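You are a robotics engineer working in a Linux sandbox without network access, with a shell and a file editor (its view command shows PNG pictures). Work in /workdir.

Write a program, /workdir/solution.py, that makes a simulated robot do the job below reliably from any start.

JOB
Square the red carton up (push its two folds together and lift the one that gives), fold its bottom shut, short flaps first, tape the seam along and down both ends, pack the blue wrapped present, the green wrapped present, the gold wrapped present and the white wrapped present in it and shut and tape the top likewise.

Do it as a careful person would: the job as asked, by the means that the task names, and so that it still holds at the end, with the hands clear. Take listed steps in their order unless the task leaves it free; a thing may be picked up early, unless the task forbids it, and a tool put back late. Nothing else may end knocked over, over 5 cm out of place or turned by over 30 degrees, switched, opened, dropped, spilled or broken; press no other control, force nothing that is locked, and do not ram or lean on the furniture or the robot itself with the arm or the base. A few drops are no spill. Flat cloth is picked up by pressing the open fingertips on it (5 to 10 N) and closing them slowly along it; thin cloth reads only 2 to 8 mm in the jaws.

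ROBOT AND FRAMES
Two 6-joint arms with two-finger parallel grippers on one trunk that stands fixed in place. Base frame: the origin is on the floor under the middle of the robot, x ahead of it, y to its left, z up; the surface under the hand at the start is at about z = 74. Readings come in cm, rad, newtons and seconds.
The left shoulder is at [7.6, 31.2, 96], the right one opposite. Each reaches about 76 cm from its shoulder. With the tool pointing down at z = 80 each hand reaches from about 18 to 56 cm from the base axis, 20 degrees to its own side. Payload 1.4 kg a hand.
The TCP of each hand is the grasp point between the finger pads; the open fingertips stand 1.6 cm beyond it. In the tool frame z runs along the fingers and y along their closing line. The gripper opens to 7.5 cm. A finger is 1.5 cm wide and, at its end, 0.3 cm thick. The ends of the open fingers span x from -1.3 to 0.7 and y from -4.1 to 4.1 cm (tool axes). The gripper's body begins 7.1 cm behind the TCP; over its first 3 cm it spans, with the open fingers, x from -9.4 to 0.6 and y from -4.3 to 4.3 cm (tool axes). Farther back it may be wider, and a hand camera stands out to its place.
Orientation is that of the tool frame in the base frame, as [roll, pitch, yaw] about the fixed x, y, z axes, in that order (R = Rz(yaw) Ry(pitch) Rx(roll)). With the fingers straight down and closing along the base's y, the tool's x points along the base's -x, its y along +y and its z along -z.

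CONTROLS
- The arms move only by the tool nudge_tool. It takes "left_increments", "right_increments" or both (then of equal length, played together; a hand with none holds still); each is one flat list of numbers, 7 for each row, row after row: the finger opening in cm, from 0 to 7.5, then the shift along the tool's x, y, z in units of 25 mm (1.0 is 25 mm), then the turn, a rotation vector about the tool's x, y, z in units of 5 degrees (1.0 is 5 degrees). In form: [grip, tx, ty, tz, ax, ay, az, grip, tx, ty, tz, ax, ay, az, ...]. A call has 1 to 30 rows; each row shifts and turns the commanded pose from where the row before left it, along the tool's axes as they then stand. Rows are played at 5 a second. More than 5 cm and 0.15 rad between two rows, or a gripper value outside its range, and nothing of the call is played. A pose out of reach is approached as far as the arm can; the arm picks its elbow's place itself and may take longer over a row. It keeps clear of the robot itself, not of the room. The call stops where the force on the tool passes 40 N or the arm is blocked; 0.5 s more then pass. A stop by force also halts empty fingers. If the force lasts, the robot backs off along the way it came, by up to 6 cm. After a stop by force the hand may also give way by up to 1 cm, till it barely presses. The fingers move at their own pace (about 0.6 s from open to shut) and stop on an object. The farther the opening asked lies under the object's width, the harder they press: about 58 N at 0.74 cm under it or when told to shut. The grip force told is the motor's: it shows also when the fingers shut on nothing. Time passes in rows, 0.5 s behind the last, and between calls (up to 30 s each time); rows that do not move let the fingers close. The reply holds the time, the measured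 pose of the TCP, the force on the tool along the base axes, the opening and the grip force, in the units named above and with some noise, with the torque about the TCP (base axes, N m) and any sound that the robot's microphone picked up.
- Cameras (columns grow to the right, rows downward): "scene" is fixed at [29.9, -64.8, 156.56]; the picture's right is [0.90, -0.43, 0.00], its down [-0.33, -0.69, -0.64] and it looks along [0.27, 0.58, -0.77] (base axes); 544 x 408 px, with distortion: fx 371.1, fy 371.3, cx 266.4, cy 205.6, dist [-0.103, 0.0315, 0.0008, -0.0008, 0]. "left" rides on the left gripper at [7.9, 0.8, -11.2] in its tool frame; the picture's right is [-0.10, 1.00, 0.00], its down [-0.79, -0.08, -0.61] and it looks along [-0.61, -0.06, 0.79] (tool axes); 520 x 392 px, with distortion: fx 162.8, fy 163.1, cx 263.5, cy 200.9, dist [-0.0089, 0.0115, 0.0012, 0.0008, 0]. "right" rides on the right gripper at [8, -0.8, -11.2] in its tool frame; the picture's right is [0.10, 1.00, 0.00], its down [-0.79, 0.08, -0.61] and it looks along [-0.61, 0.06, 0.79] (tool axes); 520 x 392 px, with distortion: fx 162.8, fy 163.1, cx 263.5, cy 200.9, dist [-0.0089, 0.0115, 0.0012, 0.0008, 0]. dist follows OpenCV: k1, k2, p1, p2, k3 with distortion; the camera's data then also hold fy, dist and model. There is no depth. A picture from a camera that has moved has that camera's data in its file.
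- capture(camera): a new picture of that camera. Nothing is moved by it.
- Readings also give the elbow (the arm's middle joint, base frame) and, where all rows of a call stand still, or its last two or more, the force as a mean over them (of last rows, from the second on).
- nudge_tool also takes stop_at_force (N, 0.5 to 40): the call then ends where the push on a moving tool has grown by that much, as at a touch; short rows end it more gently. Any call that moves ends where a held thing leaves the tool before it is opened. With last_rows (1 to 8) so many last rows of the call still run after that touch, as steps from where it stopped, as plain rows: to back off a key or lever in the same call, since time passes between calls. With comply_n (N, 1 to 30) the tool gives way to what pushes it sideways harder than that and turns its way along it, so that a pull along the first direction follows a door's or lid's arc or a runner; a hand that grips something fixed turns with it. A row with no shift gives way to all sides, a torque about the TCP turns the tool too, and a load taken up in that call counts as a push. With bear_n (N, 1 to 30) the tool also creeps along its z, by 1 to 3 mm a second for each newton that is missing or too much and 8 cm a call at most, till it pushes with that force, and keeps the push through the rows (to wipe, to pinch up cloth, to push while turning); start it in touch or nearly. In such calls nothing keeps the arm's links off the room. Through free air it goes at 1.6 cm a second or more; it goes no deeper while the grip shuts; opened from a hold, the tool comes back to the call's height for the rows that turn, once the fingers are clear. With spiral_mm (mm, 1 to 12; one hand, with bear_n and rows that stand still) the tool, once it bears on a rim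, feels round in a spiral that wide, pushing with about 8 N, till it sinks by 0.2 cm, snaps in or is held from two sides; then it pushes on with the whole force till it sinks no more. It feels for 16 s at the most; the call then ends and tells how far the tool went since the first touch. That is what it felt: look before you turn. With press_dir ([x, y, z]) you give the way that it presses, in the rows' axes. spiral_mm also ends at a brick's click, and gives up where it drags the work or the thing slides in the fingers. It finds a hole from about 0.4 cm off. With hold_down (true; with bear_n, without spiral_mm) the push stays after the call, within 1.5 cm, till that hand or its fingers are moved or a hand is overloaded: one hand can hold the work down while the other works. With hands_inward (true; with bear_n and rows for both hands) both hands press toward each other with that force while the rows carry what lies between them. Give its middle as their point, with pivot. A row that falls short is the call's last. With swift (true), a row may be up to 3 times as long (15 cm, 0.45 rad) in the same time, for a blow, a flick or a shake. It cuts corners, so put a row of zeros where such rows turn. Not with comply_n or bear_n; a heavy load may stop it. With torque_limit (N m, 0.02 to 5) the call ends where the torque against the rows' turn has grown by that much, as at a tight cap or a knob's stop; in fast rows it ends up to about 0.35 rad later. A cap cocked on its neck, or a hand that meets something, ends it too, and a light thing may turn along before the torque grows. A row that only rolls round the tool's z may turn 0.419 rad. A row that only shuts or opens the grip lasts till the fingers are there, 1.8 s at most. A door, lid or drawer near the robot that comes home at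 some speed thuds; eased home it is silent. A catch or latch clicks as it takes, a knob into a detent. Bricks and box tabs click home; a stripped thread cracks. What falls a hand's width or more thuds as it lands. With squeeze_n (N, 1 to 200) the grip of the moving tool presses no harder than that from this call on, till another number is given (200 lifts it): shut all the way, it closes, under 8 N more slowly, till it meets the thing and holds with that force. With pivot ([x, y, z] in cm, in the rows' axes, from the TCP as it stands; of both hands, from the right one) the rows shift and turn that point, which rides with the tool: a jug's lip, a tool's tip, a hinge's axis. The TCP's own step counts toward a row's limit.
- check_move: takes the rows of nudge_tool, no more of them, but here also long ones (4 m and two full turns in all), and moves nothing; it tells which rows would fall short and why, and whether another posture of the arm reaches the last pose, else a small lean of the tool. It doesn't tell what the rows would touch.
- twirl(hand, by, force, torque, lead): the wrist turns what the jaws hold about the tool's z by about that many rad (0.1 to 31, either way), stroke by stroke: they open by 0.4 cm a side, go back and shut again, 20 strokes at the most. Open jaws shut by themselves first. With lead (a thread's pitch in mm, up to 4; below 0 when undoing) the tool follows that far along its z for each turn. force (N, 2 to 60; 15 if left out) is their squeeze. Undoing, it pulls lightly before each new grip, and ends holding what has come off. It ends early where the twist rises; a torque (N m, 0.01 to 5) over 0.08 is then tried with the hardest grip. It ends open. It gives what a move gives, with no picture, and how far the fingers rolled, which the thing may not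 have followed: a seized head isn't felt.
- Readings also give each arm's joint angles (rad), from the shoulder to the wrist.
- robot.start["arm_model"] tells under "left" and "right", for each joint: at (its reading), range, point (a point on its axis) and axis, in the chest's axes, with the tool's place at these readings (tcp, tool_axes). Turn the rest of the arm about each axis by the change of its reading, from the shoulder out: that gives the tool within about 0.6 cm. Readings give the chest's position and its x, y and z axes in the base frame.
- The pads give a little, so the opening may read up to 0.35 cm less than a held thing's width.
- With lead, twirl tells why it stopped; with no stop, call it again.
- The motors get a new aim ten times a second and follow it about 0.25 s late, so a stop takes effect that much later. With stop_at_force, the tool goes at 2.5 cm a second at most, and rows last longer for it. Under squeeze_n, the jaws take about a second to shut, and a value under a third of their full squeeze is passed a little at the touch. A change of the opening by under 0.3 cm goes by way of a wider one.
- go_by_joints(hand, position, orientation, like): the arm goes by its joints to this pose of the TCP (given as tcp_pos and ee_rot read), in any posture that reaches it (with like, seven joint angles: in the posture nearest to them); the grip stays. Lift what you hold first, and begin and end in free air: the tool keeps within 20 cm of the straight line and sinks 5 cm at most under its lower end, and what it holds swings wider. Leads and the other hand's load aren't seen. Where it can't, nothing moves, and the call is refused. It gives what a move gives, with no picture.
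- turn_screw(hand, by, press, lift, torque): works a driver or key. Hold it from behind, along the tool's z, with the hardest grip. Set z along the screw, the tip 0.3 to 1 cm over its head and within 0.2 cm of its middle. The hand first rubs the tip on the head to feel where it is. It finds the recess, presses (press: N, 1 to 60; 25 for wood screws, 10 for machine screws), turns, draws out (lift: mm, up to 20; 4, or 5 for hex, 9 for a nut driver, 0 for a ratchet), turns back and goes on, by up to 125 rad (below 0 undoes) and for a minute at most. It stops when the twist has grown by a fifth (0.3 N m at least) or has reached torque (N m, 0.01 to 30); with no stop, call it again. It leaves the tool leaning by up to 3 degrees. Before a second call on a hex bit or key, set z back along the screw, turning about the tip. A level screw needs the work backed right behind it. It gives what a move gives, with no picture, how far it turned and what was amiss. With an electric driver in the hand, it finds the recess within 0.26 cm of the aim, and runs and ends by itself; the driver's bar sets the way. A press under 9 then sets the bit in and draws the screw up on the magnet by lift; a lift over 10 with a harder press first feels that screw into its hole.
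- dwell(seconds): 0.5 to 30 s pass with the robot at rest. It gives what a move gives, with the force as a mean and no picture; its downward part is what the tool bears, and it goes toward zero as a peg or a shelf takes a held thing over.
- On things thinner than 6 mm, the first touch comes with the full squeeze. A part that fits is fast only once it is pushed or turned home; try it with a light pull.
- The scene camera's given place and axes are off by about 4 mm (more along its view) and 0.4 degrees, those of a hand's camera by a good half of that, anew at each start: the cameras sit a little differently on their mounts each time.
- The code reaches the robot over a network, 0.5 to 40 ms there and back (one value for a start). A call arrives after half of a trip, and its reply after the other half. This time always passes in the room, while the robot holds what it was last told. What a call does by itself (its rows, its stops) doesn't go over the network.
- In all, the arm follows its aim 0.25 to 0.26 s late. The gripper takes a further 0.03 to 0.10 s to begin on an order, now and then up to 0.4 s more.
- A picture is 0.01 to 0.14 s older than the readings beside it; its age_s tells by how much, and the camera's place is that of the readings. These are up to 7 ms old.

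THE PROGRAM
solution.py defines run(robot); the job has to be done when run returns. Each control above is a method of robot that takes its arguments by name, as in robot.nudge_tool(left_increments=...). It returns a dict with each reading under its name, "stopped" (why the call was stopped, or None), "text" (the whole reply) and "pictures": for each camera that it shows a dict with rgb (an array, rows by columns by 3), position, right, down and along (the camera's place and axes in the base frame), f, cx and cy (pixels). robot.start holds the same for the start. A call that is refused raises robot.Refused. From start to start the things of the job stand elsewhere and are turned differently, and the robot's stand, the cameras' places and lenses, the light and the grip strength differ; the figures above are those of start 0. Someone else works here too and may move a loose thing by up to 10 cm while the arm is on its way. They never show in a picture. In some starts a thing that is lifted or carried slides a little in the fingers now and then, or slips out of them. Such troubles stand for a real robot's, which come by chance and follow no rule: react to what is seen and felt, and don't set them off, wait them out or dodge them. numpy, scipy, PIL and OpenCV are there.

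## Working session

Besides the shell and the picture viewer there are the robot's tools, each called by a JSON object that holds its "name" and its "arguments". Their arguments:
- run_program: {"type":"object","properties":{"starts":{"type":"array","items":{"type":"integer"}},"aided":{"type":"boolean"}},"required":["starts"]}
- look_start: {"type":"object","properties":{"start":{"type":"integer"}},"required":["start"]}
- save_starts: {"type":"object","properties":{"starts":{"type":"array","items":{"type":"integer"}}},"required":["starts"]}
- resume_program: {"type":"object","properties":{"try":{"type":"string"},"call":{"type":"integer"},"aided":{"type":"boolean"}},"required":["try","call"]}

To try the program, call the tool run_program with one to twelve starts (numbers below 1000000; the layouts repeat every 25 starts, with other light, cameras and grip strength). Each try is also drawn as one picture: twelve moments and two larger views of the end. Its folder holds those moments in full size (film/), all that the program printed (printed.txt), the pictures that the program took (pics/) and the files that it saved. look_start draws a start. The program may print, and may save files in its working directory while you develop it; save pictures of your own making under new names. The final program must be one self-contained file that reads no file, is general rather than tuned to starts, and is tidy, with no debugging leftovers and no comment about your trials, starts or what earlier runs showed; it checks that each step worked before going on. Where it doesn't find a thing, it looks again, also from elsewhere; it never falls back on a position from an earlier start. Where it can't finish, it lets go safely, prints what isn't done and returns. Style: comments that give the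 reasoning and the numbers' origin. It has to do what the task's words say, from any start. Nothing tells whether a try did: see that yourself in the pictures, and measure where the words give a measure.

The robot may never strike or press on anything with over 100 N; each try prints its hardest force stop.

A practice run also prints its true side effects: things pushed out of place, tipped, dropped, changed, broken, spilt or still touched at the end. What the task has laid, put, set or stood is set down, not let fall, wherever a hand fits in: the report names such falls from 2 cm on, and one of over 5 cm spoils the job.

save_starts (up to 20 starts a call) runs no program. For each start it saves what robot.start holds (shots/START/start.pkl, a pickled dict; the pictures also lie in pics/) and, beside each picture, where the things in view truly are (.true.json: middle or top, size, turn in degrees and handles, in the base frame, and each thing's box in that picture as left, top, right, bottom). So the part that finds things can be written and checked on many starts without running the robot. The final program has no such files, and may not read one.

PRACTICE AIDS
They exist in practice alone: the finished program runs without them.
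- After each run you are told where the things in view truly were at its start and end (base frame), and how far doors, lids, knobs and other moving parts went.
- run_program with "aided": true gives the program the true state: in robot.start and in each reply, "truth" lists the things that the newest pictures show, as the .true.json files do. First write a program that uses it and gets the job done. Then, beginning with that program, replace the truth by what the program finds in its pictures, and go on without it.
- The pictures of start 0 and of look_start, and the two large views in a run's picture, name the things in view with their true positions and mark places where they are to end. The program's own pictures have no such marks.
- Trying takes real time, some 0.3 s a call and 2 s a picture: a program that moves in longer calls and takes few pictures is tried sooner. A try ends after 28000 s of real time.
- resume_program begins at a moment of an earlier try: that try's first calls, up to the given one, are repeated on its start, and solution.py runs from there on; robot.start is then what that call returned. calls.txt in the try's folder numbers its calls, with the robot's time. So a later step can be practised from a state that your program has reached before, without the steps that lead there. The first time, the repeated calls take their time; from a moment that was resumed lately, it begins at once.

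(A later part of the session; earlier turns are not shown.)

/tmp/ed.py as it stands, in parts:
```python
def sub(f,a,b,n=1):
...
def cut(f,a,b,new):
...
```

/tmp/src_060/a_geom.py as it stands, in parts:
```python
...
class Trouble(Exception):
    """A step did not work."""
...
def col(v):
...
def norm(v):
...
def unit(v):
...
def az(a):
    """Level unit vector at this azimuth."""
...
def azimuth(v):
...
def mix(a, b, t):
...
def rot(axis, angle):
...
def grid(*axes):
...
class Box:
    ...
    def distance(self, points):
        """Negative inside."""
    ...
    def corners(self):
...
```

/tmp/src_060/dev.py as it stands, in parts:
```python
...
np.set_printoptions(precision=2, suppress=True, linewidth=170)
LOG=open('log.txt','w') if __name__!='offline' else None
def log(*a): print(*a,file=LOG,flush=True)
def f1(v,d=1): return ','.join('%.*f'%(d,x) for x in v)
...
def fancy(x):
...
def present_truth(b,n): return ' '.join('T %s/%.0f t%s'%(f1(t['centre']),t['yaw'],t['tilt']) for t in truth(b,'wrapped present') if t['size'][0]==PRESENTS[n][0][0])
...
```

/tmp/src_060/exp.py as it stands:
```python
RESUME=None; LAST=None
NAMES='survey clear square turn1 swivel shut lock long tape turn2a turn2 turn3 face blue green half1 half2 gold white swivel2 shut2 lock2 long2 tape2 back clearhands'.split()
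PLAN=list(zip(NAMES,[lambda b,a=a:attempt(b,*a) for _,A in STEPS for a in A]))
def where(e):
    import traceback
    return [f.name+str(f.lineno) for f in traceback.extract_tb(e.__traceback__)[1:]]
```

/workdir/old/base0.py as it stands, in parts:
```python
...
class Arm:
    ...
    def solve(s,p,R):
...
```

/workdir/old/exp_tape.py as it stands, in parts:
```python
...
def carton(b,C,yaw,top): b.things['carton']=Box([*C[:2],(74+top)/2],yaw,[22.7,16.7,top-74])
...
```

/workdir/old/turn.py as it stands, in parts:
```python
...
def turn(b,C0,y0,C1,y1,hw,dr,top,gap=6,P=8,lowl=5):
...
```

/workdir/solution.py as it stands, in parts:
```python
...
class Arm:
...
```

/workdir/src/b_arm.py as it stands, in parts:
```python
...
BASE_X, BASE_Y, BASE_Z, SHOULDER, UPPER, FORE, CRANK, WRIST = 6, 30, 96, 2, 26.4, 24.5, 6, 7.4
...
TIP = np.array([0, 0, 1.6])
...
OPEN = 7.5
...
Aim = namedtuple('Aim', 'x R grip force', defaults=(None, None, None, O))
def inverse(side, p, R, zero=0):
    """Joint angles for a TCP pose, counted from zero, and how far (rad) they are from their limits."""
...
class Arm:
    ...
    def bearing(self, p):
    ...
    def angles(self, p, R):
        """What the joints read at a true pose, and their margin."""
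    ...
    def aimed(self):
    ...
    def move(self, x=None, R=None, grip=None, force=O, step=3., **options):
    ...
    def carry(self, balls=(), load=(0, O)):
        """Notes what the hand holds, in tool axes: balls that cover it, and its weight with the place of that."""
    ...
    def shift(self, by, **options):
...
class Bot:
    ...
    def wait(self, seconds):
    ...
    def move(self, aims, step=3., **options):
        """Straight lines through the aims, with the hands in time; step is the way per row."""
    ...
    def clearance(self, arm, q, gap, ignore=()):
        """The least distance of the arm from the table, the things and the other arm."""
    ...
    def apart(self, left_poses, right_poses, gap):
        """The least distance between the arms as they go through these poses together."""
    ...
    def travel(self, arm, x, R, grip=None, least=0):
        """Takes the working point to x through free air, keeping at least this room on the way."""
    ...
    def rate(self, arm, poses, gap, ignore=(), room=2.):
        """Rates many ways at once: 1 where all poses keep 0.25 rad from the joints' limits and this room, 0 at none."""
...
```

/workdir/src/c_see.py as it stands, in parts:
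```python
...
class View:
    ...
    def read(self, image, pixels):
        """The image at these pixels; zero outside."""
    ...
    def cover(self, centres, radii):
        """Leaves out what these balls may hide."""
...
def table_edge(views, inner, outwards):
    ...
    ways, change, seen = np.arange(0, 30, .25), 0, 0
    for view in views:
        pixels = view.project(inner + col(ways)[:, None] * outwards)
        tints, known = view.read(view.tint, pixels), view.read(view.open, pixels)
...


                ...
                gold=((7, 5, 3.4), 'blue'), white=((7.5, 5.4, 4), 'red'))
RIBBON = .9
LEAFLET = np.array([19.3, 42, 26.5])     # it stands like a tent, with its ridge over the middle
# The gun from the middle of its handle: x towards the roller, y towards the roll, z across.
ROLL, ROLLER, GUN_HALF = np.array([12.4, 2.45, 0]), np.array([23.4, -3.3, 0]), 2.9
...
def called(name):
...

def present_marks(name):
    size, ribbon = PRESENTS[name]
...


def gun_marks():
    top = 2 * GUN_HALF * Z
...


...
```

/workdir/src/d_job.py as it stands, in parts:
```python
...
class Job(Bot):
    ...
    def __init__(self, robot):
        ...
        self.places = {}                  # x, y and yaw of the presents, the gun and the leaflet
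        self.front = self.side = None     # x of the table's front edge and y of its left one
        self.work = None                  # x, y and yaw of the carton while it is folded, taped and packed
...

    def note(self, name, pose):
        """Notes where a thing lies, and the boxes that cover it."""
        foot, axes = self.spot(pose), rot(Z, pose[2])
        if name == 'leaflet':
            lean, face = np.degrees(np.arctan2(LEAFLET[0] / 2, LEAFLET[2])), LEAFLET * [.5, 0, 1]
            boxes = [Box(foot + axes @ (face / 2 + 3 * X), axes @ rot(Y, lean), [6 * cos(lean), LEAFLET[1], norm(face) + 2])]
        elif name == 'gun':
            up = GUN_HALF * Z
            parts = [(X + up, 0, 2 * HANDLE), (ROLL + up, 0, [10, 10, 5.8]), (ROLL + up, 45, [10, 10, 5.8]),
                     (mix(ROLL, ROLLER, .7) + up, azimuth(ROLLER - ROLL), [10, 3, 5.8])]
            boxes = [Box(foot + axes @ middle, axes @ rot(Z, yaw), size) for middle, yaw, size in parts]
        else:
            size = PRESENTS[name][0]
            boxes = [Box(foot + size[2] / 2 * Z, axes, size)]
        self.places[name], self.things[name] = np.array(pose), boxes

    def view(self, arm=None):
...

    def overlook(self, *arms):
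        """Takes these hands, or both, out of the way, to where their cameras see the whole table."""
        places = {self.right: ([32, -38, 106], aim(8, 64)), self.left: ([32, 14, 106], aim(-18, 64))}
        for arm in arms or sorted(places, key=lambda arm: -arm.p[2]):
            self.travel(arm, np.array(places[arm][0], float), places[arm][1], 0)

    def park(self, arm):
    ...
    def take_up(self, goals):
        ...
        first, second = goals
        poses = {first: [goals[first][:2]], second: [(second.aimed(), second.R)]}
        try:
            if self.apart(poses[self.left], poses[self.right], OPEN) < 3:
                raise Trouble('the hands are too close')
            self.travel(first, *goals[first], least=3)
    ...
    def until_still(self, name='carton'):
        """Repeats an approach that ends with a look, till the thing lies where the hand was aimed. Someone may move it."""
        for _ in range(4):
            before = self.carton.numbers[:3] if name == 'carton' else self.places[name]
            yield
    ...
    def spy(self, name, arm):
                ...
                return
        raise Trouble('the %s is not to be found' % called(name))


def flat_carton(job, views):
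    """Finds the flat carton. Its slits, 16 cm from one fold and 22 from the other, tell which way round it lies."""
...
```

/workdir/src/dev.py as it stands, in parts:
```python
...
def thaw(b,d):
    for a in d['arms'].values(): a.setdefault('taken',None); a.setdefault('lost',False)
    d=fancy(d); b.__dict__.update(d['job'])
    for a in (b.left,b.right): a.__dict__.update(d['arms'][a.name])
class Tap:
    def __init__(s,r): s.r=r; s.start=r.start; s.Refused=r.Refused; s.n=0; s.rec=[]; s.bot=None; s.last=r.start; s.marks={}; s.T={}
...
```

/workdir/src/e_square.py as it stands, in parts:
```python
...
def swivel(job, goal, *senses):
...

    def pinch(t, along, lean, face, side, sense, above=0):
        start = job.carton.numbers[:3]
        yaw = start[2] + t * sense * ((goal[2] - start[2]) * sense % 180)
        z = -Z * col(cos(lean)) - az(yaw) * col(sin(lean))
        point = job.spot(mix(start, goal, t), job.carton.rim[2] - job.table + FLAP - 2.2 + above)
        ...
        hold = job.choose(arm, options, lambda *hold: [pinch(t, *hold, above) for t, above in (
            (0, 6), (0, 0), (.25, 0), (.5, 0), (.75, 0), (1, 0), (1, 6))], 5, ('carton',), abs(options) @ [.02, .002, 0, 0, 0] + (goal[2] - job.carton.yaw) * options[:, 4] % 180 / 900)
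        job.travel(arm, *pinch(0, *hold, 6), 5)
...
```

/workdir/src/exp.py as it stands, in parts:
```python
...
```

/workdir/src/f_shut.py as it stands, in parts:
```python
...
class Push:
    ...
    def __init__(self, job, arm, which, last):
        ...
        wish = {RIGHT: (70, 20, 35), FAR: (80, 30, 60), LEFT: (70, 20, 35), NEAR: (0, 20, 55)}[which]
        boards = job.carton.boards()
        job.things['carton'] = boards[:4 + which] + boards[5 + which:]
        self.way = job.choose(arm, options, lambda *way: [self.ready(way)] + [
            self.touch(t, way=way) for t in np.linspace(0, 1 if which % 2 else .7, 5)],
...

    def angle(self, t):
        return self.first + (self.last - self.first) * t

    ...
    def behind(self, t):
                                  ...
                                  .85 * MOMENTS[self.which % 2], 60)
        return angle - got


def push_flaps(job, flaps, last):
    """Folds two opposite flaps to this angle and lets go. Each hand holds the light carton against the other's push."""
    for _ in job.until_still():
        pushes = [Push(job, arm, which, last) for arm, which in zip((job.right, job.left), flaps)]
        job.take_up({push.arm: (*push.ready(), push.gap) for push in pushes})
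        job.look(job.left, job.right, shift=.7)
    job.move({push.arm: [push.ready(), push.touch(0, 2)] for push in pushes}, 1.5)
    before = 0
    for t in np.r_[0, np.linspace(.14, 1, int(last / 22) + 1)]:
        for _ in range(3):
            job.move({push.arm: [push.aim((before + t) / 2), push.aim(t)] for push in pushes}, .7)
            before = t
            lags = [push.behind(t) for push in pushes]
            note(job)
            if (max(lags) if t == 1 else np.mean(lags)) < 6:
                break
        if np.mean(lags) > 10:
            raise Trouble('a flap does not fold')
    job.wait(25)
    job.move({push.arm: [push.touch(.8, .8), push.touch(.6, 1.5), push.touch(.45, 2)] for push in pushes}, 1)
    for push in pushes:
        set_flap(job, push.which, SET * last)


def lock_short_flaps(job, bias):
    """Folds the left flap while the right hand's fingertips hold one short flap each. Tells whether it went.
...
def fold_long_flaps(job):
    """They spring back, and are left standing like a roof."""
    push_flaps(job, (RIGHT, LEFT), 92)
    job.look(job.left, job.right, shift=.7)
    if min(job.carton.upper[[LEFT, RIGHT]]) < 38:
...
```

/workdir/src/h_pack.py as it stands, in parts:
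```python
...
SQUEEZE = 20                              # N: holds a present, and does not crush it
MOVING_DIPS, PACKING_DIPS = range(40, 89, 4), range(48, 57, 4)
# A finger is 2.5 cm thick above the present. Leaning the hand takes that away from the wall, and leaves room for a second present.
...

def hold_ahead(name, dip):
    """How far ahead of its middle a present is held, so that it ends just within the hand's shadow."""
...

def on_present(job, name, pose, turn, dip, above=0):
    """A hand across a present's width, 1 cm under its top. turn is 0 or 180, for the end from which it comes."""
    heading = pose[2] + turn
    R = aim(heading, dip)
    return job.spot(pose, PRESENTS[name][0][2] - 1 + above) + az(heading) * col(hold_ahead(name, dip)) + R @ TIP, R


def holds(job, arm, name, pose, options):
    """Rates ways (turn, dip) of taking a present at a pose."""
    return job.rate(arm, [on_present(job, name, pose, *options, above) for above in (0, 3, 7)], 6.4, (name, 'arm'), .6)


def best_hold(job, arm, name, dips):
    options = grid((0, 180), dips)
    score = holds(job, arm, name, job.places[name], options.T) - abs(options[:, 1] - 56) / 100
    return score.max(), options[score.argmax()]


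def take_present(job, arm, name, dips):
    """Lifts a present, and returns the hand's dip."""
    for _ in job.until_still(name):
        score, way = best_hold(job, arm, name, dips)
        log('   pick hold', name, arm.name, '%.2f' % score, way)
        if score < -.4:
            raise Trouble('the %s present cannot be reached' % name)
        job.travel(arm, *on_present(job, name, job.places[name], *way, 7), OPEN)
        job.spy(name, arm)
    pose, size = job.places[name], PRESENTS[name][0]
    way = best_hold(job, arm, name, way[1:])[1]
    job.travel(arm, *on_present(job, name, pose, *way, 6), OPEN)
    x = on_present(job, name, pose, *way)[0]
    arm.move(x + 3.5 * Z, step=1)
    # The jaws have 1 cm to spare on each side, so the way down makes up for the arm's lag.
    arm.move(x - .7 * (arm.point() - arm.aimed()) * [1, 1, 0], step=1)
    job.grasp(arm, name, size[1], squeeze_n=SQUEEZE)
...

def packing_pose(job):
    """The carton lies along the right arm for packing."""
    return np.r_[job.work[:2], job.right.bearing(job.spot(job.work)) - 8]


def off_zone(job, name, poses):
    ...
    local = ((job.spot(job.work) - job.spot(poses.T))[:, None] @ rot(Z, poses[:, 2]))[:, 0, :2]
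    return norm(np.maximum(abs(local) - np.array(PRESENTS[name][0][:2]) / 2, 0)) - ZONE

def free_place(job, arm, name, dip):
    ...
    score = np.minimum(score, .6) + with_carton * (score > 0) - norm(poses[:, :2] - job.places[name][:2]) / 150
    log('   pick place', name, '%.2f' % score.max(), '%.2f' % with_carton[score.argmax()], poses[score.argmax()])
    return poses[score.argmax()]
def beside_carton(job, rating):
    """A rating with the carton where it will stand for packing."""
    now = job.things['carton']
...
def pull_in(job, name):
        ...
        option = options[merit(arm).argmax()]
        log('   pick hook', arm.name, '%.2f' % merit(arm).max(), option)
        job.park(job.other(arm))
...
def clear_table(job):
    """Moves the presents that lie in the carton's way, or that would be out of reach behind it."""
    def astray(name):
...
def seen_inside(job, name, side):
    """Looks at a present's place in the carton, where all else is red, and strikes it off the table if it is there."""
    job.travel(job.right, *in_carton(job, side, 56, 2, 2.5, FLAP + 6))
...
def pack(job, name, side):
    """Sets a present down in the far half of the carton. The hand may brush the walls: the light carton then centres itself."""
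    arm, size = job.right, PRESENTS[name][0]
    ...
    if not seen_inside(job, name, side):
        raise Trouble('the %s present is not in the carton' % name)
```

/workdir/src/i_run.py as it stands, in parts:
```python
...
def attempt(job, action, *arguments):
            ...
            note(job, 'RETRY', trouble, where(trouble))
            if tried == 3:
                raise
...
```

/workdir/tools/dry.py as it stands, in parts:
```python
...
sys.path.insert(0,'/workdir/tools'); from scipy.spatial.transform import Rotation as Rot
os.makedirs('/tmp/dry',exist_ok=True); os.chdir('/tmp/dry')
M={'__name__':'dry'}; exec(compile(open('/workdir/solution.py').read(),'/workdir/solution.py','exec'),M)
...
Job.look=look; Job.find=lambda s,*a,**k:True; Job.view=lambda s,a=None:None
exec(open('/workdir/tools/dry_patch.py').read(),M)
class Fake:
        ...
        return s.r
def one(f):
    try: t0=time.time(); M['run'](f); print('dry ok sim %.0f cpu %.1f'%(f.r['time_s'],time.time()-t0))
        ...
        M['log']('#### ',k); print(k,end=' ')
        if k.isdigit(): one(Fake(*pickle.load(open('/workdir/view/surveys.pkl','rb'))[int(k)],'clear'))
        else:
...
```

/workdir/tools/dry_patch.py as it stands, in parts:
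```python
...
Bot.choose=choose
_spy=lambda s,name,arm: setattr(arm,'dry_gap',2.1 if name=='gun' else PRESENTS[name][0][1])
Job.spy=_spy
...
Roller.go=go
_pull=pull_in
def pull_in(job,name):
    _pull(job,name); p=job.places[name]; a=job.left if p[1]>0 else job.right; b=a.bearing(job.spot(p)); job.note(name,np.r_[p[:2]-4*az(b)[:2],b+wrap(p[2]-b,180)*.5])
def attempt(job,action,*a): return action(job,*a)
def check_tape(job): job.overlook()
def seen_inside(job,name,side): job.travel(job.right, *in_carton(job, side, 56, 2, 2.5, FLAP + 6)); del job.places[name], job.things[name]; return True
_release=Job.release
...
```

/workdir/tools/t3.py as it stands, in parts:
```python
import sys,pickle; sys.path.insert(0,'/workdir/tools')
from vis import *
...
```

```bash
cd /workdir && cp -r src /tmp/src_063 && cat > /tmp/e.py <<'EOF'
import sys; sys.path.insert(0,'/workdir/tools')
from ed import *
# ---- brace
sub('f_shut.py','''        boards = job.carton.boards()
        job.things['carton'] = boards[:4 + which] + boards[5 + which:]
''','''        job.things['carton'] = [board for k, board in enumerate(job.carton.boards()) if k not in self.touched()]
''')
sub('f_shut.py','''    def angle(self, t):
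        return self.first''','''    def touched(self):
        return [4 + self.which]

    def angle(self, t):
        return self.first''')
sub('f_shut.py','''        return angle - got

''','''        return angle - got

    def withdraw(self):
        set_flap(self.job, self.which, SET * self.last)
        return [self.touch(.8, .8), self.touch(.6, 1.5), self.touch(.45, 2)]


class Brace(Push):
    """The left hand's fingertips on the wall under its flap, where they take the other hand's push."""

    def __init__(self, job, push):
        self.push = push
        super().__init__(job, job.left, LEFT, 0)

    def touched(self):
        return [LEFT]

    def touch(self, t, off=.5, way=None):
        return Flap(self.job.carton, LEFT).at(0, -1.3, off), super().touch(0, off, way)[1]

    def aim(self, t):
        return Aim(*self.touch(t), force=-self.push.aim(t).force * [1, 1, 0])

    def withdraw(self):
        return [self.touch(0, off) for off in (.8, 1.5, 2.5)]

''')
cut('f_shut.py','def push_flaps','def lock_short_flaps','''def push_flaps(job, flaps, last):
    """Folds two opposite flaps, or the right one, to this angle and lets go. Each hand holds the carton against the other."""
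    for _ in job.until_still():
        pushes = [Push(job, arm, which, last) for arm, which in zip((job.right, job.left), flaps)]
        hands = pushes if len(flaps) == 2 else [*pushes, Brace(job, *pushes)]
        job.take_up({hand.arm: (*hand.ready(), hand.gap) for hand in hands})
        job.look(job.left, job.right, shift=.7)
    job.move({hand.arm: [hand.ready(), hand.touch(0, 2)] for hand in hands}, 1.5)
    before = 0
    for t in np.r_[0, np.linspace(.14, 1, int(last / 22) + 1)]:
        for _ in range(3):
            job.move({hand.arm: [hand.aim((before + t) / 2), hand.aim(t)] for hand in hands}, .7)
            before = t
            lags = [push.behind(t) for push in pushes]
            note(job)
            if (max(lags) if t == 1 else np.mean(lags)) < 6:
                break
        if np.mean(lags) > 10:
            raise Trouble('a flap does not fold')
    job.wait(25)
    job.move({hand.arm: hand.withdraw() for hand in hands}, 1)


''')
sub('f_shut.py','''    push_flaps(job, (RIGHT, LEFT), 92)
''','''    # A fresh crease is stiffer than the empty carton's grip on the table, so the right flap first catches up with the left.
    if not job.begun and job.carton.upper[RIGHT] < 25:
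        push_flaps(job, (RIGHT,), 66)
    push_flaps(job, (RIGHT, LEFT), 92)
''')
# ---- stances
cut('c_see.py','def present_marks','def gun_marks','''def present_marks(name, stance):
    size, ribbon = PRESENTS[name]
    a, b, c = np.diag(size) / 2 @ stance.T
    centre, marks = abs(a + b + c) * Z, []
    # The ribbon crosses on the two broad faces and runs over the middle of the others. It is thin, so it counts double.
    for out, u, v in ((c, a, b), (-c, -a, b), (a, b, c), (-a, -b, c), (b, -a, c), (-b, a, c)):
        middle, du, dv = centre + out, unit(u) * RIBBON / 2, unit(v) * RIBBON / 2 * (v is b)
        if middle[2] > 1:
            marks += 2 * (patch(middle, du, v, ribbon, 1) + (patch(middle, u, dv, ribbon, 1) if v is b else []))
            for i, j in grid((-1, 1), (-1, 1)):
                marks += patch(middle + i * (u + du) / 2 + j * (v + dv) / 2, (u - du) / 2, (v - dv) / 2, name, .9)
    return marks


''')
sub('c_see.py','RIBBON = .9\n','RIBBON = .9\nLYING = np.eye(3), rot(X, 90), rot(Y, 90)     # flat, on a side, on an end\n')
sub('d_job.py','''        self.front = self.side = None ''','''        self.sizes = {}                   # length, width and height of the presents as they lie
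        self.tumbled = set()              # those that have fallen or been pushed, and may lie any way up
        self.dropped = None               # what has slipped from a hand and is not yet found, and where it did
        self.front = self.side = None ''')
sub('d_job.py','''    def note(self, name, pose):
        """Notes where a thing lies, and the boxes that cover it."""
        foot''','''    def cover(self, name, pose):
        """The boxes that cover a thing at this pose."""
        foot''')
sub('d_job.py','''            boxes = [Box(foot + axes @ (face''','''            return [Box(foot + axes @ (face''')
sub('d_job.py','''        elif name == 'gun':
            up''','''        if name == 'gun':
            up''')
sub('d_job.py','''            boxes = [Box(foot + axes @ middle, axes @ rot(Z, yaw), size) for middle, yaw, size in parts]
        else:
            size = PRESENTS[name][0]
            boxes = [Box(foot + size[2] / 2 * Z, axes, size)]
        self.places[name], self.things[name] = np.array(pose), boxes
''','''            return [Box(foot + axes @ middle, axes @ rot(Z, yaw), size) for middle, yaw, size in parts]
        return [Box(foot + self.sizes[name][2] / 2 * Z, axes, self.sizes[name])]

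    def note(self, name, pose):
        self.places[name], self.things[name] = np.array(pose), self.cover(name, pose)

    def supposing(self, rating, **things):
        """A rating as it would be with other boxes for these things."""
        now, self.things = self.things, {**self.things, **things}
        score = rating()
        self.things = now
        return score
''')
cut('d_job.py','''        for view in views:
            for box in self.things['carton'] + self.things['leaflet']:''','def flat_carton','''        # Gold on blue looks much like blue on gold, but two presents cannot share a place.
        for other in set(PRESENTS) & set(self.things) - {name}:
            poses = poses[norm(poses[:, :2] - self.places[other][:2]) > 4]
        for view in views:
            for box in self.things['carton'] + self.things['leaflet']:
                view.hide(box.corners())
        found = [(*locate([view], gun_marks() if gun else present_marks(name, stance), poses, self.table), stance)
                 for view in views for stance in (LYING if name in self.tumbled else LYING[:1])]
        pose, score, stance = max(found, key=lambda one: one[1])
        log('   find', name, *['%s %.2f' % (f1(one[0]), one[1]) for one in found])
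        if score < (.5 if gun else .22):
            return False
        if not gun:
            self.sizes[name] = abs(stance @ PRESENTS[name][0])
        self.note(name, pose)
        return True

    def search(self, name, arm, last):
        """Looks for a present or the gun from several places about where it last was. Tells whether it was found."""
        for x, y in ((last[0] - 8, last[1]), (34, last[1] + 12), (34, last[1] - 12), (48, last[1] / 2)):
            with contextlib.suppress(Trouble):
                self.hover(arm, np.array([np.clip(x, 30, 50), y, self.table + 28]))
            if self.find(name, [self.view(arm), self.view()]):
                return True
        return False

    def spy(self, name, arm):
        """Finds a present or the gun anew, from where the hand is, or else from other places."""
        if not self.find(name, [self.view(arm)], self.places[name]) and not self.search(name, arm, self.places[name]):
            raise Trouble('the %s is not to be found' % called(name))


''')
sub('d_job.py','''        for arm in arms or sorted(places, key=lambda arm: -arm.p[2]):
            self.travel(arm, np.array(places[arm][0], float), places[arm][1], 0)
''','''        goals = {arm: (np.array(places[arm][0], float), places[arm][1], 0) for arm in arms or sorted(places, key=lambda arm: -arm.p[2])}
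        for arm in sorted(goals, key=lambda arm: self.in_way(arm, goals[arm])):
            self.travel(arm, *goals[arm])
''')
sub('d_job.py','''    def overlook(self, *arms):''','''    def in_way(self, arm, goal):
        """Whether the other arm is where this one would be at a goal."""
        other = self.other(arm)
        poses = {arm: [goal[:2]], other: [(other.aimed(), other.R)]}
        return self.apart(poses[self.left], poses[self.right], OPEN) < 3

    def overlook(self, *arms):''')
sub('d_job.py','''        poses = {first: [goals[first][:2]], second: [(second.aimed(), second.R)]}
        try:
            if self.apart(poses[self.left], poses[self.right], OPEN) < 3:
''','''        try:
            if self.in_way(first, goals[first]):
''')
# ---- swivel
sub('e_square.py','''        yaw = start[2] + t * sense * ((goal[2] - start[2]) * sense % 180)
''','''        yaw = start[2] + t * turn(sense)
''')
sub('e_square.py','''    def pinch(t, along, lean, face, side, sense, above=0):''','''    def turn(sense):
        # Half a turn brings the carton back to the same place. A little the wrong way is better than nearly that.
        return sense * (((goal[2] - job.carton.yaw) * sense + 20) % 180 - 20)

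    def pinch(t, along, lean, face, side, sense, above=0):''')
sub('e_square.py','''abs(options) @ [.02, .002, 0, 0, 0] + (goal[2] - job.carton.yaw) * options[:, 4] % 180 / 900)''','''abs(options) @ [.02, .002, 0, 0, 0] + abs(turn(options[:, 4])) / 900)''')
# ---- presents
cut('h_pack.py','def hold_ahead','def take_present','''def on_present(job, name, pose, turn, dip, above=0):
    """A hand across a present's width, 1 cm under its top. turn is 0 or 180, for the end from which it comes."""
    size, heading = job.sizes[name], pose[2] + turn
    R = aim(heading, dip)
    # The present ends just within the hand's shadow.
    return job.spot(pose, size[2] - 1 + above) + az(heading) * col(size[0] / 2 + .6 - hand_front(dip)) + R @ TIP, R


def holds(job, arm, name, pose, options):
    """Rates ways (turn, dip) of taking a present at a pose. One that stands on end has to be laid down first."""
    score = job.rate(arm, [on_present(job, name, pose, *options, above) for above in (0, 3, 7)], 6.4, (name, 'arm'), .6)
    return score - 5 * (job.sizes[name][2] > 6)


def best_hold(job, arm, name, dips):
    options = grid((0, 180), dips)
    score = holds(job, arm, name, job.places[name], options.T) - abs(options[:, 1] - 56) / 100
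    return score.max(), options[score.argmax()]


def movable(job, name):
    """How well the better hand could take a present, up to the 0.15 that is enough."""
    return min(max(best_hold(job, arm, name, MOVING_DIPS)[0] for arm in (job.left, job.right)), ENOUGH)


def packable(job, name):
    return min(best_hold(job, job.right, name, PACKING_DIPS)[0], ENOUGH)


def neighbours(job, name):
    return [other for other in PRESENTS if other != name and other in job.places]


''')
sub('h_pack.py','MOVING_DIPS, PACKING_DIPS','ENOUGH = .15                              # the least rating at which a present is taken\nMOVING_DIPS, PACKING_DIPS')
sub('h_pack.py','up to the 0.15 that is enough','up to what is enough')
sub('h_pack.py','np.array(PRESENTS[name][0][:2])','job.sizes[name][:2]',9)
sub('h_pack.py','PRESENTS[name][0]','job.sizes[name]',99)
sub('h_pack.py','''def packing_pose(job):
    """The carton lies along the right arm for packing."""
    return np.r_[job.work[:2], job.right.bearing(job.spot(job.work)) - 8]
''','''def packing_pose(job, aside=0):
    """The carton lies along the right arm for packing: at the place of work, or this much further round to the right."""
    base = np.array([BASE_X, -BASE_Y, job.table])
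    x = base + rot(Z, -aside) @ (job.spot(job.work) - base)
    return np.r_[x[:2], job.right.bearing(x) - 8]


def standing_at(job, pose):
    return [Carton([*pose, 90] + [0] * 8, STANDING, job.table).bounds()]
''')
cut('h_pack.py','''    log('   pick place\'''','def in_carton','''
    def ease(boxes):
        def of(rating):
            return sum(max(rating(job, other), -.3) for other in neighbours(job, name))
        return job.supposing(lambda: 2 * of(movable) + beside_carton(job, lambda: of(movable) + of(packable) / 2), **{name: boxes})

    # The best places are tried in turn for how much they would hinder the hands at the other presents.
    unhindered, tried = ease([]), np.zeros(len(poses), bool)
    for _ in range(25):
        best = score.argmax()
        if not tried[best]:
            alike = ~tried & (norm(poses[:, :2] - poses[best, :2]) < 1.6) & (abs(poses[:, 2] - poses[best, 2]) < 20)
            score[alike] -= unhindered - ease(job.cover(name, poses[best]))
            tried |= alike
    best = np.argmax(score - 9 * ~tried)
    log('   pick place', name, '%.2f' % score[best], '%.2f' % with_carton[best], poses[best], tried.sum())
    return poses[best]


def beside_carton(job, rating):
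    """A rating with the carton where it will stand for packing."""
    return job.supposing(rating, carton=standing_at(job, packing_pose(job)))


def pull_in(job, name):
    """Hooks a fingertip over a present's far edge and draws it closer. That turns it along the arm, or lays it down."""
    way = 7

    def edge(arm, end, heading):
        """A point on the far side, near one end (1 or -1), or the middle of the far end (0); and the normal there."""
        pose, size = job.places[name], job.sizes[name]
        ahead = az(arm.bearing(job.spot(pose)) + heading)
        out = az(pose[2] + 90 * abs(end))
        out = out * col(np.sign((out * ahead).sum(-1)))
        point = job.spot(pose, size[2] - 1) + out * col(np.where(end, size[1], size[0]) / 2) + az(pose[2]) * col(end * (size[0] / 2 - 1.7))
        return point, out, ahead

    def hook(arm, end, heading, dip, above=0, pulled=0):
        point, _, ahead = edge(arm, end, heading)
        return point + above * Z + ahead * col(.8 + 1 / np.tan(np.radians(dip)) - pulled), aim(azimuth(ahead), dip)

    def merit(arm):
        pose, (end, heading, dip) = job.places[name], options.T
        _, out, ahead = edge(arm, end, heading)
        drawn = np.c_[(job.spot(pose) - way / 2 * ahead)[:, :2], np.full(len(options), pose[2])]
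        rating = job.rate(arm, [hook(arm, *options.T, *where) for where in ((4, 0), (0, 0), (0, way))], 0, (name, 'arm'), .6)
        room = np.minimum(footprint_room(job, drawn, job.sizes[name][:2] / 2, (name,)), job.things['carton'][0].distance(job.spot(drawn.T, 2)) - 5)
        # An edge that faces the pull is best, and the end that is nearer already comes round soonest.
        nearer = -end * (az(pose[2]) @ az(arm.bearing(job.spot(pose))))
        return np.minimum(rating, .5) + np.minimum(room, 0) / 8 + .7 * (out * ahead).sum(-1) + .4 * nearer + dip / 100 - abs(heading) / 200

    options = grid((-1, 0, 1), range(-30, 31, 10), range(34, 67, 4))
    for _ in job.until_still(name):
        arm = max(job.left, job.right, key=lambda arm: merit(arm).max())
        option = options[merit(arm).argmax()]
        log('   pick hook', arm.name, '%.2f' % merit(arm).max(), option)
        if merit(arm).max() < 0:
            raise Trouble('the %s present cannot be reached' % name)
        job.park(job.other(arm))
        job.travel(arm, *hook(arm, *option, 6, 2), 0)
        job.spy(name, arm)
    job.travel(arm, *hook(arm, *option, 4))
    arm.move(*hook(arm, *option), step=1)
    job.tumbled.add(name)
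    arm.move(*hook(arm, *option, 0, way), force=-Z, step=.8)
    arm.shift(6 * Z, step=1.5)
    job.spy(name, arm)
    note(job, 'pulled', f1(job.places[name]), present_truth(job, name))


def slide_carton_aside(job, name):
    """Slides the open carton away from a present that lies against it. Tells whether that would help."""
    poses = np.array([packing_pose(job, aside) for aside in (0, 5, 10, 15)])
    for pose, room in zip(poses, footprint_room(job, poses, np.array([LONG, SHORT]), (name,))):
        gone = {other: [] for other in neighbours(job, name)}
        if room > 1 and job.supposing(lambda: movable(job, name), carton=standing_at(job, pose), **gone) >= ENOUGH:
            swivel(job, pose)
            return True
    return False


def lay_open(job, name):
    """Sees to it that a hand can take a present: moves what is in the way, or else draws the present closer."""
    def without(*others):
        return job.supposing(lambda: movable(job, name), **{other: [] for other in others})

    for _ in range(6):
        if movable(job, name) >= ENOUGH:
            return
        loose = [other for other in neighbours(job, name) if movable(job, other) >= ENOUGH]
        if without(*loose) >= ENOUGH:
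            move_present(job, max(loose, key=lambda other: without(other) - norm(job.places[other][:2] - job.places[name][:2]) / 100))
        elif job.wanted is None or without(*neighbours(job, name)) >= ENOUGH or not slide_carton_aside(job, name):
            pull_in(job, name)


def move_present(job, name):
    arm = max(job.left, job.right, key=lambda arm: best_hold(job, arm, name, MOVING_DIPS)[0] + .25 * arm.side)
    job.park(job.other(arm))
    dip = take_present(job, arm, name, MOVING_DIPS)
    held = arm.held
    arm.carry()
    pose = free_place(job, arm, name, dip)
    arm.carry(held)
    job.set_down(arm, pose, *on_present(job, name, pose, 0, dip))


def clear_table(job):
    """Moves the presents that lie in the carton's way, or that would be out of reach behind it."""
    def astray(name):
        return off_zone(job, name, job.places[name][None])[0] < -1.2 or beside_carton(job, lambda: max(
            best_hold(job, job.left, name, MOVING_DIPS)[0], packable(job, name))) < 0

    # Those that can be taken go first, which may free the others.
    for last in (False, False, True):
        for name in sorted(PRESENTS, key=lambda name: -job.places[name][1]):
            if astray(name) and (last or movable(job, name) >= ENOUGH):
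                lay_open(job, name)
                if astray(name):
                    move_present(job, name)


''')
sub('h_pack.py','''def seen_inside(job, name, side):
    """Looks at a present's place in the carton, where all else is red, and strikes it off the table if it is there."""
''','''def seen_inside(job, name):
    """Looks at a present's place in the carton, where all else is red."""
    side = SIDES[name]
''')
sub('h_pack.py','''    if (seen & (view.read(view.red, pixels) < .7)).sum() <= .3 * seen.sum():
        return False
    del job.places[name], job.things[name]
    return True
''','''    return (seen & (view.read(view.red, pixels) < .7)).sum() > .3 * seen.sum()
''')
cut('h_pack.py','def pack(job, name, side)','    job.park(job.left)\n    dip = take','''def pack(job, name):
    """Sets a present down in the far half of the carton. The hand may brush the walls: the light carton then centres itself."""
    arm, side = job.right, SIDES[name]
    if name not in job.places:
        return
    for _ in range(3):
        if packable(job, name) < ENOUGH:
            lay_open(job, name)
        if packable(job, name) < ENOUGH:
            move_present(job, name)
''')
sub('h_pack.py','''    job.begun.add(name)
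''','''    job.begun.add(name)
    size = job.sizes[name]
''')
sub('h_pack.py','''    def lower():
''','''    def lower(stack):
''')
sub('h_pack.py','''            if (arm.point() - x)[2] > 1.5:
''','''            if (arm.point() - x)[2] > 1.5:
                # It may lie on another present, as long as its top is 1 cm under the rim.
                if stack and arm.point()[2] < over(0, 0, -2.3)[0][2]:
                    return arm.move(arm.point())
''')
sub('h_pack.py','''    for _ in range(3):
        for _ in job.until_still():
            job.travel(arm, *over(*way[0]))
            job.look(arm, shift=.7)
        if lower():''','''    for stack in (False, True, True):
        for _ in job.until_still():
            job.travel(arm, *over(*way[0]))
            job.look(arm, shift=.7)
        if lower(stack):''')
cut('h_pack.py','''    job.note(name, job.places[name])
    job.move({arm: [over(.3''',None,'''    job.dropped = name, arm.point()
    job.move({arm: [over(.3, 3.2, max(floor + 3, arm.aimed()[2] - job.carton.rim[2])), over(.3, 2.5, 0), over(.3, 2.5, FLAP), over(.3, 2.5, FLAP + 6)]}, 1.5)
    note(job, 'packed', present_truth(job, name))
    track_down(job)
    if name in job.places:
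        raise Trouble('the %s present is not in the carton' % name)


def track_down(job):
    """Finds what has left a hand. A present that did so over the open carton, and is nowhere else, lies in it."""
    name, x = job.dropped
    over = name in job.begun and job.carton.bounds().distance(np.r_[x[:2], job.carton.rim[2]]) < 2
    if not (over and seen_inside(job, name)):
        job.tumbled.add(name)
        for arm in (job.left, job.right)[::1 if x[1] > -25 else -1]:
            job.park(job.other(arm))
            if job.search(name, arm, x):
                job.dropped = None
                return
        if not over:
            raise Trouble('the %s is not to be found' % called(name))
    del job.places[name]
    job.dropped = None
''')
sub('h_pack.py','ZONE = ','SIDES = dict(blue=-1, green=1, gold=1, white=-1)      # left (1) or right, in the half that is then the far one\nZONE = ')
for n,s in (('blue',-1),('green',1),('gold',1),('white',-1)): sub('i_run.py',"(pack, '%s', %d)"%(n,s),"(pack, '%s')"%n)
sub('i_run.py','''            job.note(arm.taken[0], job.places[arm.taken[0]])
            arm.taken = None
''','''            job.dropped, arm.taken = (arm.taken[0], arm.point()), None
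''')
cut('i_run.py','    ways = np.linspace(0, 1, 5)','    for arm in hands:\n        if arm.taken:\n            name','''    for arm in hands:
        for _ in range(3):
            draw_out(job, arm)
            if not job.carton or job.carton.bounds().distance(arm.aimed()) > 0:
                break
''')
sub('i_run.py','def let_go(job):','''def draw_out(job, arm):
    """Draws a hand 9 cm upwards, back along its fingers or in between, whichever is freest."""
    outs = unit(mix(Z, -arm.R[:, 2], col(np.linspace(0, 1, 5))))

    def room(by):
        p, R = arm.p + by * outs, np.tile(arm.R, (len(outs), 1, 1))
        return np.minimum(job.clearance(arm, inverse(arm.side, p, R)[0], arm.grip), 2) + 10 * np.minimum(arm.angles(p, R)[1], 0)

    best = job.supposing(lambda: np.argmax(room(3) + room(6) + room(9)), carton=job.carton.boards() if job.carton else [])
    with contextlib.suppress(Trouble):
        arm.shift(9 * outs[best], step=1.5)


def let_go(job):''')
sub('i_run.py','''    for arm in hands:
        if arm.taken:
            name''','''    if job.carton:
        job.expect(job.carton)
    for arm in hands:
        if arm.taken:
            name''')
sub('i_run.py','''            if job.displaced():
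                put_back''','''            if job.dropped:
                track_down(job)
            if job.displaced():
                put_back''')
sub('i_run.py','range(4):\n        try','range(7):\n        try')
sub('i_run.py','tried == 3','tried == 6')
sub('dev.py',"    d=fancy(d); b.__dict__.update(d['job'])\n","    d=fancy(d); b.__dict__.update(d['job'])\n    for n in PRESENTS: b.sizes.setdefault(n,np.array(PRESENTS[n][0],float))\n")
EOF
python3 /tmp/e.py && grep -n "SIDES\|arm, size = " src/h_pack.py; sed -n '/^def take_present/,/^def beside/p' src/h_pack.py
```

```text
9:SIDES = dict(blue=-1, green=1, gold=1, white=-1)      # left (1) or right, in the half that is then the far one
234:    side = SIDES[name]
246:    arm, side = job.right, SIDES[name]
def take_present(job, arm, name, dips):
    """Lifts a present, and returns the hand's dip."""
    for _ in job.until_still(name):
        score, way = best_hold(job, arm, name, dips)
        log('   pick hold', name, arm.name, '%.2f' % score, way)
        if score < -.4:
            raise Trouble('the %s present cannot be reached' % name)
        job.travel(arm, *on_present(job, name, job.places[name], *way, 7), OPEN)
        job.spy(name, arm)
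    pose, size = job.places[name], job.sizes[name]
    way = best_hold(job, arm, name, way[1:])[1]
    job.travel(arm, *on_present(job, name, pose, *way, 6), OPEN)
    x = on_present(job, name, pose, *way)[0]
    arm.move(x + 3.5 * Z, step=1)
    # The jaws have 1 cm to spare on each side, so the way down makes up for the arm's lag.
    arm.move(x - .7 * (arm.point() - arm.aimed()) * [1, 1, 0], step=1)
    job.grasp(arm, name, size[1], squeeze_n=SQUEEZE)
    balls = job.spot(pose, 2) + grid(np.linspace(-1, 1, 4) * (size[0] / 2 - 1.5), (-1, 1), [0]) @ rot(Z, pose[2]).T
    arm.carry(np.c_[(balls - x) @ arm.R + TIP, [2] * 8])
    if not arm.shift(5 * Z, step=1.5):
        raise Trouble('the %s present was not lifted' % name)
    return way[1]


def packing_pose(job, aside=0):
    """The carton lies along the right arm for packing: at the place of work, or this much further round to the right."""
    base = np.array([BASE_X, -BASE_Y, job.table])
    x = base + rot(Z, -aside) @ (job.spot(job.work) - base)
    return np.r_[x[:2], job.right.bearing(x) - 8]


def standing_at(job, pose):
    return [Carton([*pose, 90] + [0] * 8, STANDING, job.table).bounds()]


def off_zone(job, name, poses):
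    """How far a present at each of these poses keeps from the place where the carton is worked on."""
    local = ((job.spot(job.work) - job.spot(poses.T))[:, None] @ rot(Z, poses[:, 2]))[:, 0, :2]
    return norm(np.maximum(abs(local) - job.sizes[name][:2] / 2, 0)) - ZONE


def free_place(job, arm, name, dip):
    """A place out of the carton's way where this hand can set a present down, at best one from where it can be packed."""
    poses = grid(np.arange(job.front + 4, 62, 1.5), np.arange(-6, job.side - 2, 1.5), range(-90, 91, 15))
    half = job.sizes[name][:2] / 2
    inside = np.minimum(poses[:, 0] - job.front - half @ abs(az(poses[:, 2])).T[:2], job.side - poses[:, 1] - half @ abs(az(poses[:, 2])).T[1::-1])
    room = np.min([footprint_room(job, poses, half, (name,)) - 1.5, off_zone(job, name, poses), inside], 0)
    poses, room = poses[room > -1], room[room > -1]
    if not len(poses):
        raise Trouble('there is no room for the %s present' % name)
    score = np.minimum(holds(job, arm, name, poses.T, (0, dip)), .4 + room / 3)
    with_carton = np.clip(beside_carton(job, lambda: holds(job, job.right, name, poses.T, (0, 52))), -.3, .6)
    score = np.minimum(score, .6) + with_carton * (score > 0) - norm(poses[:, :2] - job.places[name][:2]) / 150

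    def ease(boxes):
        def of(rating):
            return sum(max(rating(job, other), -.3) for other in neighbours(job, name))
        return job.supposing(lambda: 2 * of(movable) + beside_carton(job, lambda: of(movable) + of(packable) / 2), **{name: boxes})

    # The best places are tried in turn for how much they would hinder the hands at the other presents.
    unhindered, tried = ease([]), np.zeros(len(poses), bool)
    for _ in range(25):
        best = score.argmax()
        if not tried[best]:
            alike = ~tried & (norm(poses[:, :2] - poses[best, :2]) < 1.6) & (abs(poses[:, 2] - poses[best, 2]) < 20)
            score[alike] -= unhindered - ease(job.cover(name, poses[best]))
            tried |= alike
    best = np.argmax(score - 9 * ~tried)
    log('   pick place', name, '%.2f' % score[best], '%.2f' % with_carton[best], poses[best], tried.sum())
    return poses[best]


def beside_carton(job, rating):
```

```bash
cd /workdir && cat > /tmp/e.py <<'EOF'
import sys; sys.path.insert(0,'/workdir/tools')
from ed import *
sub('h_pack.py','job.wanted is None or without','job.carton.rack < 45 or without')
cut('h_pack.py','''    for _ in job.until_still(name):
        score, way = best_hold''','''    job.travel(arm, *on_present(job, name, pose, *way, 6)''','''    def hold(dips):
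        score, way = best_hold(job, arm, name, dips)
        log('   pick hold', name, arm.name, '%.2f' % score, way)
        if score < -.4:
            raise Trouble('the %s present cannot be reached' % name)
        return way

    for _ in job.until_still(name):
        way = hold(dips)
        job.travel(arm, *on_present(job, name, job.places[name], *way, 7), OPEN)
        job.spy(name, arm)
    pose, size, way = job.places[name], job.sizes[name], hold(way[1:])
''')
s=open('/workdir/tools/dry_patch.py').read()
i=s.index('_pull=pull_in'); j=s.index('def attempt')
s=s[:i]+'''_amove=Arm.move
def amove(a,x=None,R=None,grip=None,force=O,step=3.,**k):
    f=sys._getframe(1)
    if f.f_code.co_name=='pull_in' and force is not O:
        job,name=a.bot,f.f_locals['name']; d=unit(x-a.aimed()); p=job.places[name].copy(); S=job.sizes[name]; c=a.aimed()+1.6*d
        job.count.append('P')
        if S[2]>6:
            flat=abs(az(p[2])@d)>.7; e=az(p[2]+90*(not flat)); e=e*np.sign(e@d); L,W,H=PRESENTS[name][0]
            job.sizes[name]=np.array([L,W,H] if flat else [L,H,W]); p=np.r_[p[:2]+e[:2]*(L/2+2),azimuth(e)]
        else:
            c2=(S[0]**2+S[1]**2)/12; r=np.r_[c[:2]-p[:2],0]
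            for _ in range(9):
                t=np.cross(Z,r)[:2]; F=np.linalg.solve(np.eye(2)+np.outer(t,t)/c2,d[:2]*.5); w=np.degrees(t@F/c2)
                new=p+np.r_[F,w]
                if min(footprint_room(job,new[None],S[:2]/2,(name,))[0],.1+min(job.things['carton'][0].distance(job.cover(name,new)[0].corners())))<0: break
                p=new; r=rot(Z,w)@r
        job.note(name,p)
    return _amove(a,x,R,grip,force,step,**k)
Arm.move=amove
Job.count=[]
'''+s[j:]
s=s.replace("def seen_inside(job,name,side): job.travel(job.right, *in_carton(job, side, 56, 2, 2.5, FLAP + 6)); del job.places[name], job.things[name]; return True","def seen_inside(job,name): job.travel(job.right, *in_carton(job, SIDES[name], 56, 2, 2.5, FLAP + 6)); return True")
s=s.replace("else PRESENTS[name][0][1])","else s.sizes[name][1])")
open('/workdir/tools/dry_patch.py','w').write(s)
EOF
python3 /tmp/e.py
cat > tools/mc.py <<'EOF'
#!/usr/bin/env python3
"""mc.py seed0 n [mode] : presents only, with random disturbances"""
import sys; A=sys.argv[1:]; sys.argv=sys.argv[:1]
src=open('/workdir/tools/dry.py').read(); exec(src[:src.index('def one(f)')].replace("os.chdir('/tmp/dry')","os.makedirs('/tmp/mc%s'%A[0],exist_ok=True); os.chdir('/tmp/mc%s'%A[0])"))
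globals().update({k:v for k,v in M.items() if k not in('Fake','M','A','sys','__name__')})
S=pickle.load(open('/workdir/view/surveys.pkl','rb')); L={}
for k in S: L[k%25]=S[k]
for f in sorted(glob.glob('/workdir/runs/06[3-9]_*/marks.pkl')):
    m=pickle.load(open(f,'rb'))
    if 'clear' in m and 'survey' in m: L[int(f.split('start')[1].split('/')[0])%25]=m['clear'][1:]
keys=sorted(L); mode=A[2] if len(A)>2 else 'none'
_take=M['take_present']
def take(job,arm,name,dips):
    if (name,job.phase)==job.victim:
        job.victim=None; p0=job.places[name]; L_,W,H=PRESENTS[name][0]
        if mode=='slip': job.sizes[name]=np.array([[L_,W,H],[L_,H,W],[H,W,L_]][job.rng.integers(3)],float)
        for _ in range(500):
            p=p0+np.r_[az(job.rng.uniform(0,360))[:2]*job.rng.uniform(4,10),job.rng.uniform(-90,90) if mode=='slip' else job.rng.uniform(-15,15)]
            C=job.cover(name,p)[0].corners()
            if footprint_room(job,p[None],job.sizes[name][:2]/2,(name,))[0]>.5 and job.things['carton'][0].distance(np.vstack([C,(C+np.roll(C,2,0))/2])).min()>.7 and C[:,0].min()>job.front and C[:,1].max()<job.side and min(norm(p[:2]-[6,30]),norm(p[:2]-[6,-30]))<66: job.note(name,p); break
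        job.count.append('!'); log('moved',name,p,job.sizes[name]); raise Trouble('moved')
    r=_take(job,arm,name,dips); job.count.append(name[:2] if name[0]=='g' else name[0]); return r
M['take_present']=take
_sw=M['swivel']
def sw(job,*a): job.count.append('S'); return _sw(job,*a)
M['swivel']=sw
def att(job,f,*a):
    for k in range(3):
        try: return f(job,*a)
        except Trouble as e:
            log('RETRY',e)
            if str(e)!='moved': job.count.append('<%s>'%e)
            if k==2: raise
            M['let_go'](job)
for seed in range(int(A[0]),int(A[0])+int(A[1])):
    k=keys[seed%len(keys)]; f=Fake(*L[k],'clear'); tap=M['Tap'](f); job=Job(tap); tap.bot=job; f.setup(job); job.count=[]; job.rng=np.random.default_rng(seed); t0=time.time(); log('####',seed)
    job.victim=None if mode=='none' else (list(PRESENTS)[job.rng.integers(4)],'pack' if job.rng.random()<.7 else 'clear')
    try:
        job.phase='clear'; att(job,M['clear_table']); job.overlook(); job.phase='pack'; job.count.append('|')
        if job.victim: job.victim=(job.victim[0],'pack')
        for n in PRESENTS:
            if n in('blue','gold'):
                job.overlook(); job.wanted=packing_pose(job); job.expect(Carton([*(job.wanted+job.rng.normal(0,[.4,.4,2])),90,0,0,0,0,90,90,90,90],STANDING,job.table))
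            att(job,M['pack'],n)
        res='ok'
    except Trouble as e: res='FAIL'; log('places',{n:job.places[n] for n in job.places},job.carton.numbers[:3])
    print(seed,'L%d'%k,res,' '.join(job.count)[:200],'%.0fs'%(time.time()-t0),flush=True)
EOF
chmod +x tools/mc.py; cat src/[a-z]_*.py src/dev.py src/exp.py > solution.py; export OMP_NUM_THREADS=1 OPENBLAS_NUM_THREADS=1; (tools/mc.py 0 12 > /tmp/a.txt 2>&1 & tools/mc.py 12 12 > /tmp/b.txt 2>&1; wait); cat /tmp/a.txt /tmp/b.txt
```

```text
0 L0 ok P P | b b gr gr go go w w 7s
1 L1 ok b w | b gr go go w 4s
2 L2 ok go b | b gr go w w 5s
3 L3 ok b | b gr go go w w 4s
4 L4 ok P | b b gr gr go go w w 4s
5 L5 ok b go | b gr go w w 5s
6 L6 ok b go P | b gr gr go w w 5s
7 L7 ok b | b gr go go w w 4s
8 L8 ok b | b gr gr go w w 3s
9 L9 ok | b gr gr go go w w 4s
10 L10 ok | b b gr gr go go w w 4s
11 L11 ok gr P b | b gr go go w w 5s
12 L12 ok P | b gr go w 5s
13 L13 ok b | b gr go go w 5s
14 L14 FAIL b P b b b b b | b b b <the blue present cannot be reached> b b b <the blue present cannot be reached> b b b <the blue present cannot be reached> 11s
15 L15 ok | b gr gr go go w w 4s
16 L16 ok P | b gr go go w w 4s
17 L17 ok P P go | b b gr go w w 4s
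18 L18 ok go b | b gr gr go w w 5s
19 L19 ok go b | b gr go w w 4s
20 L20 ok go b | b gr go w 3s
21 L21 ok | b gr gr go w w 3s
22 L22 ok b | b gr gr go go w w 4s
23 L23 ok | b gr go go w 2s
```

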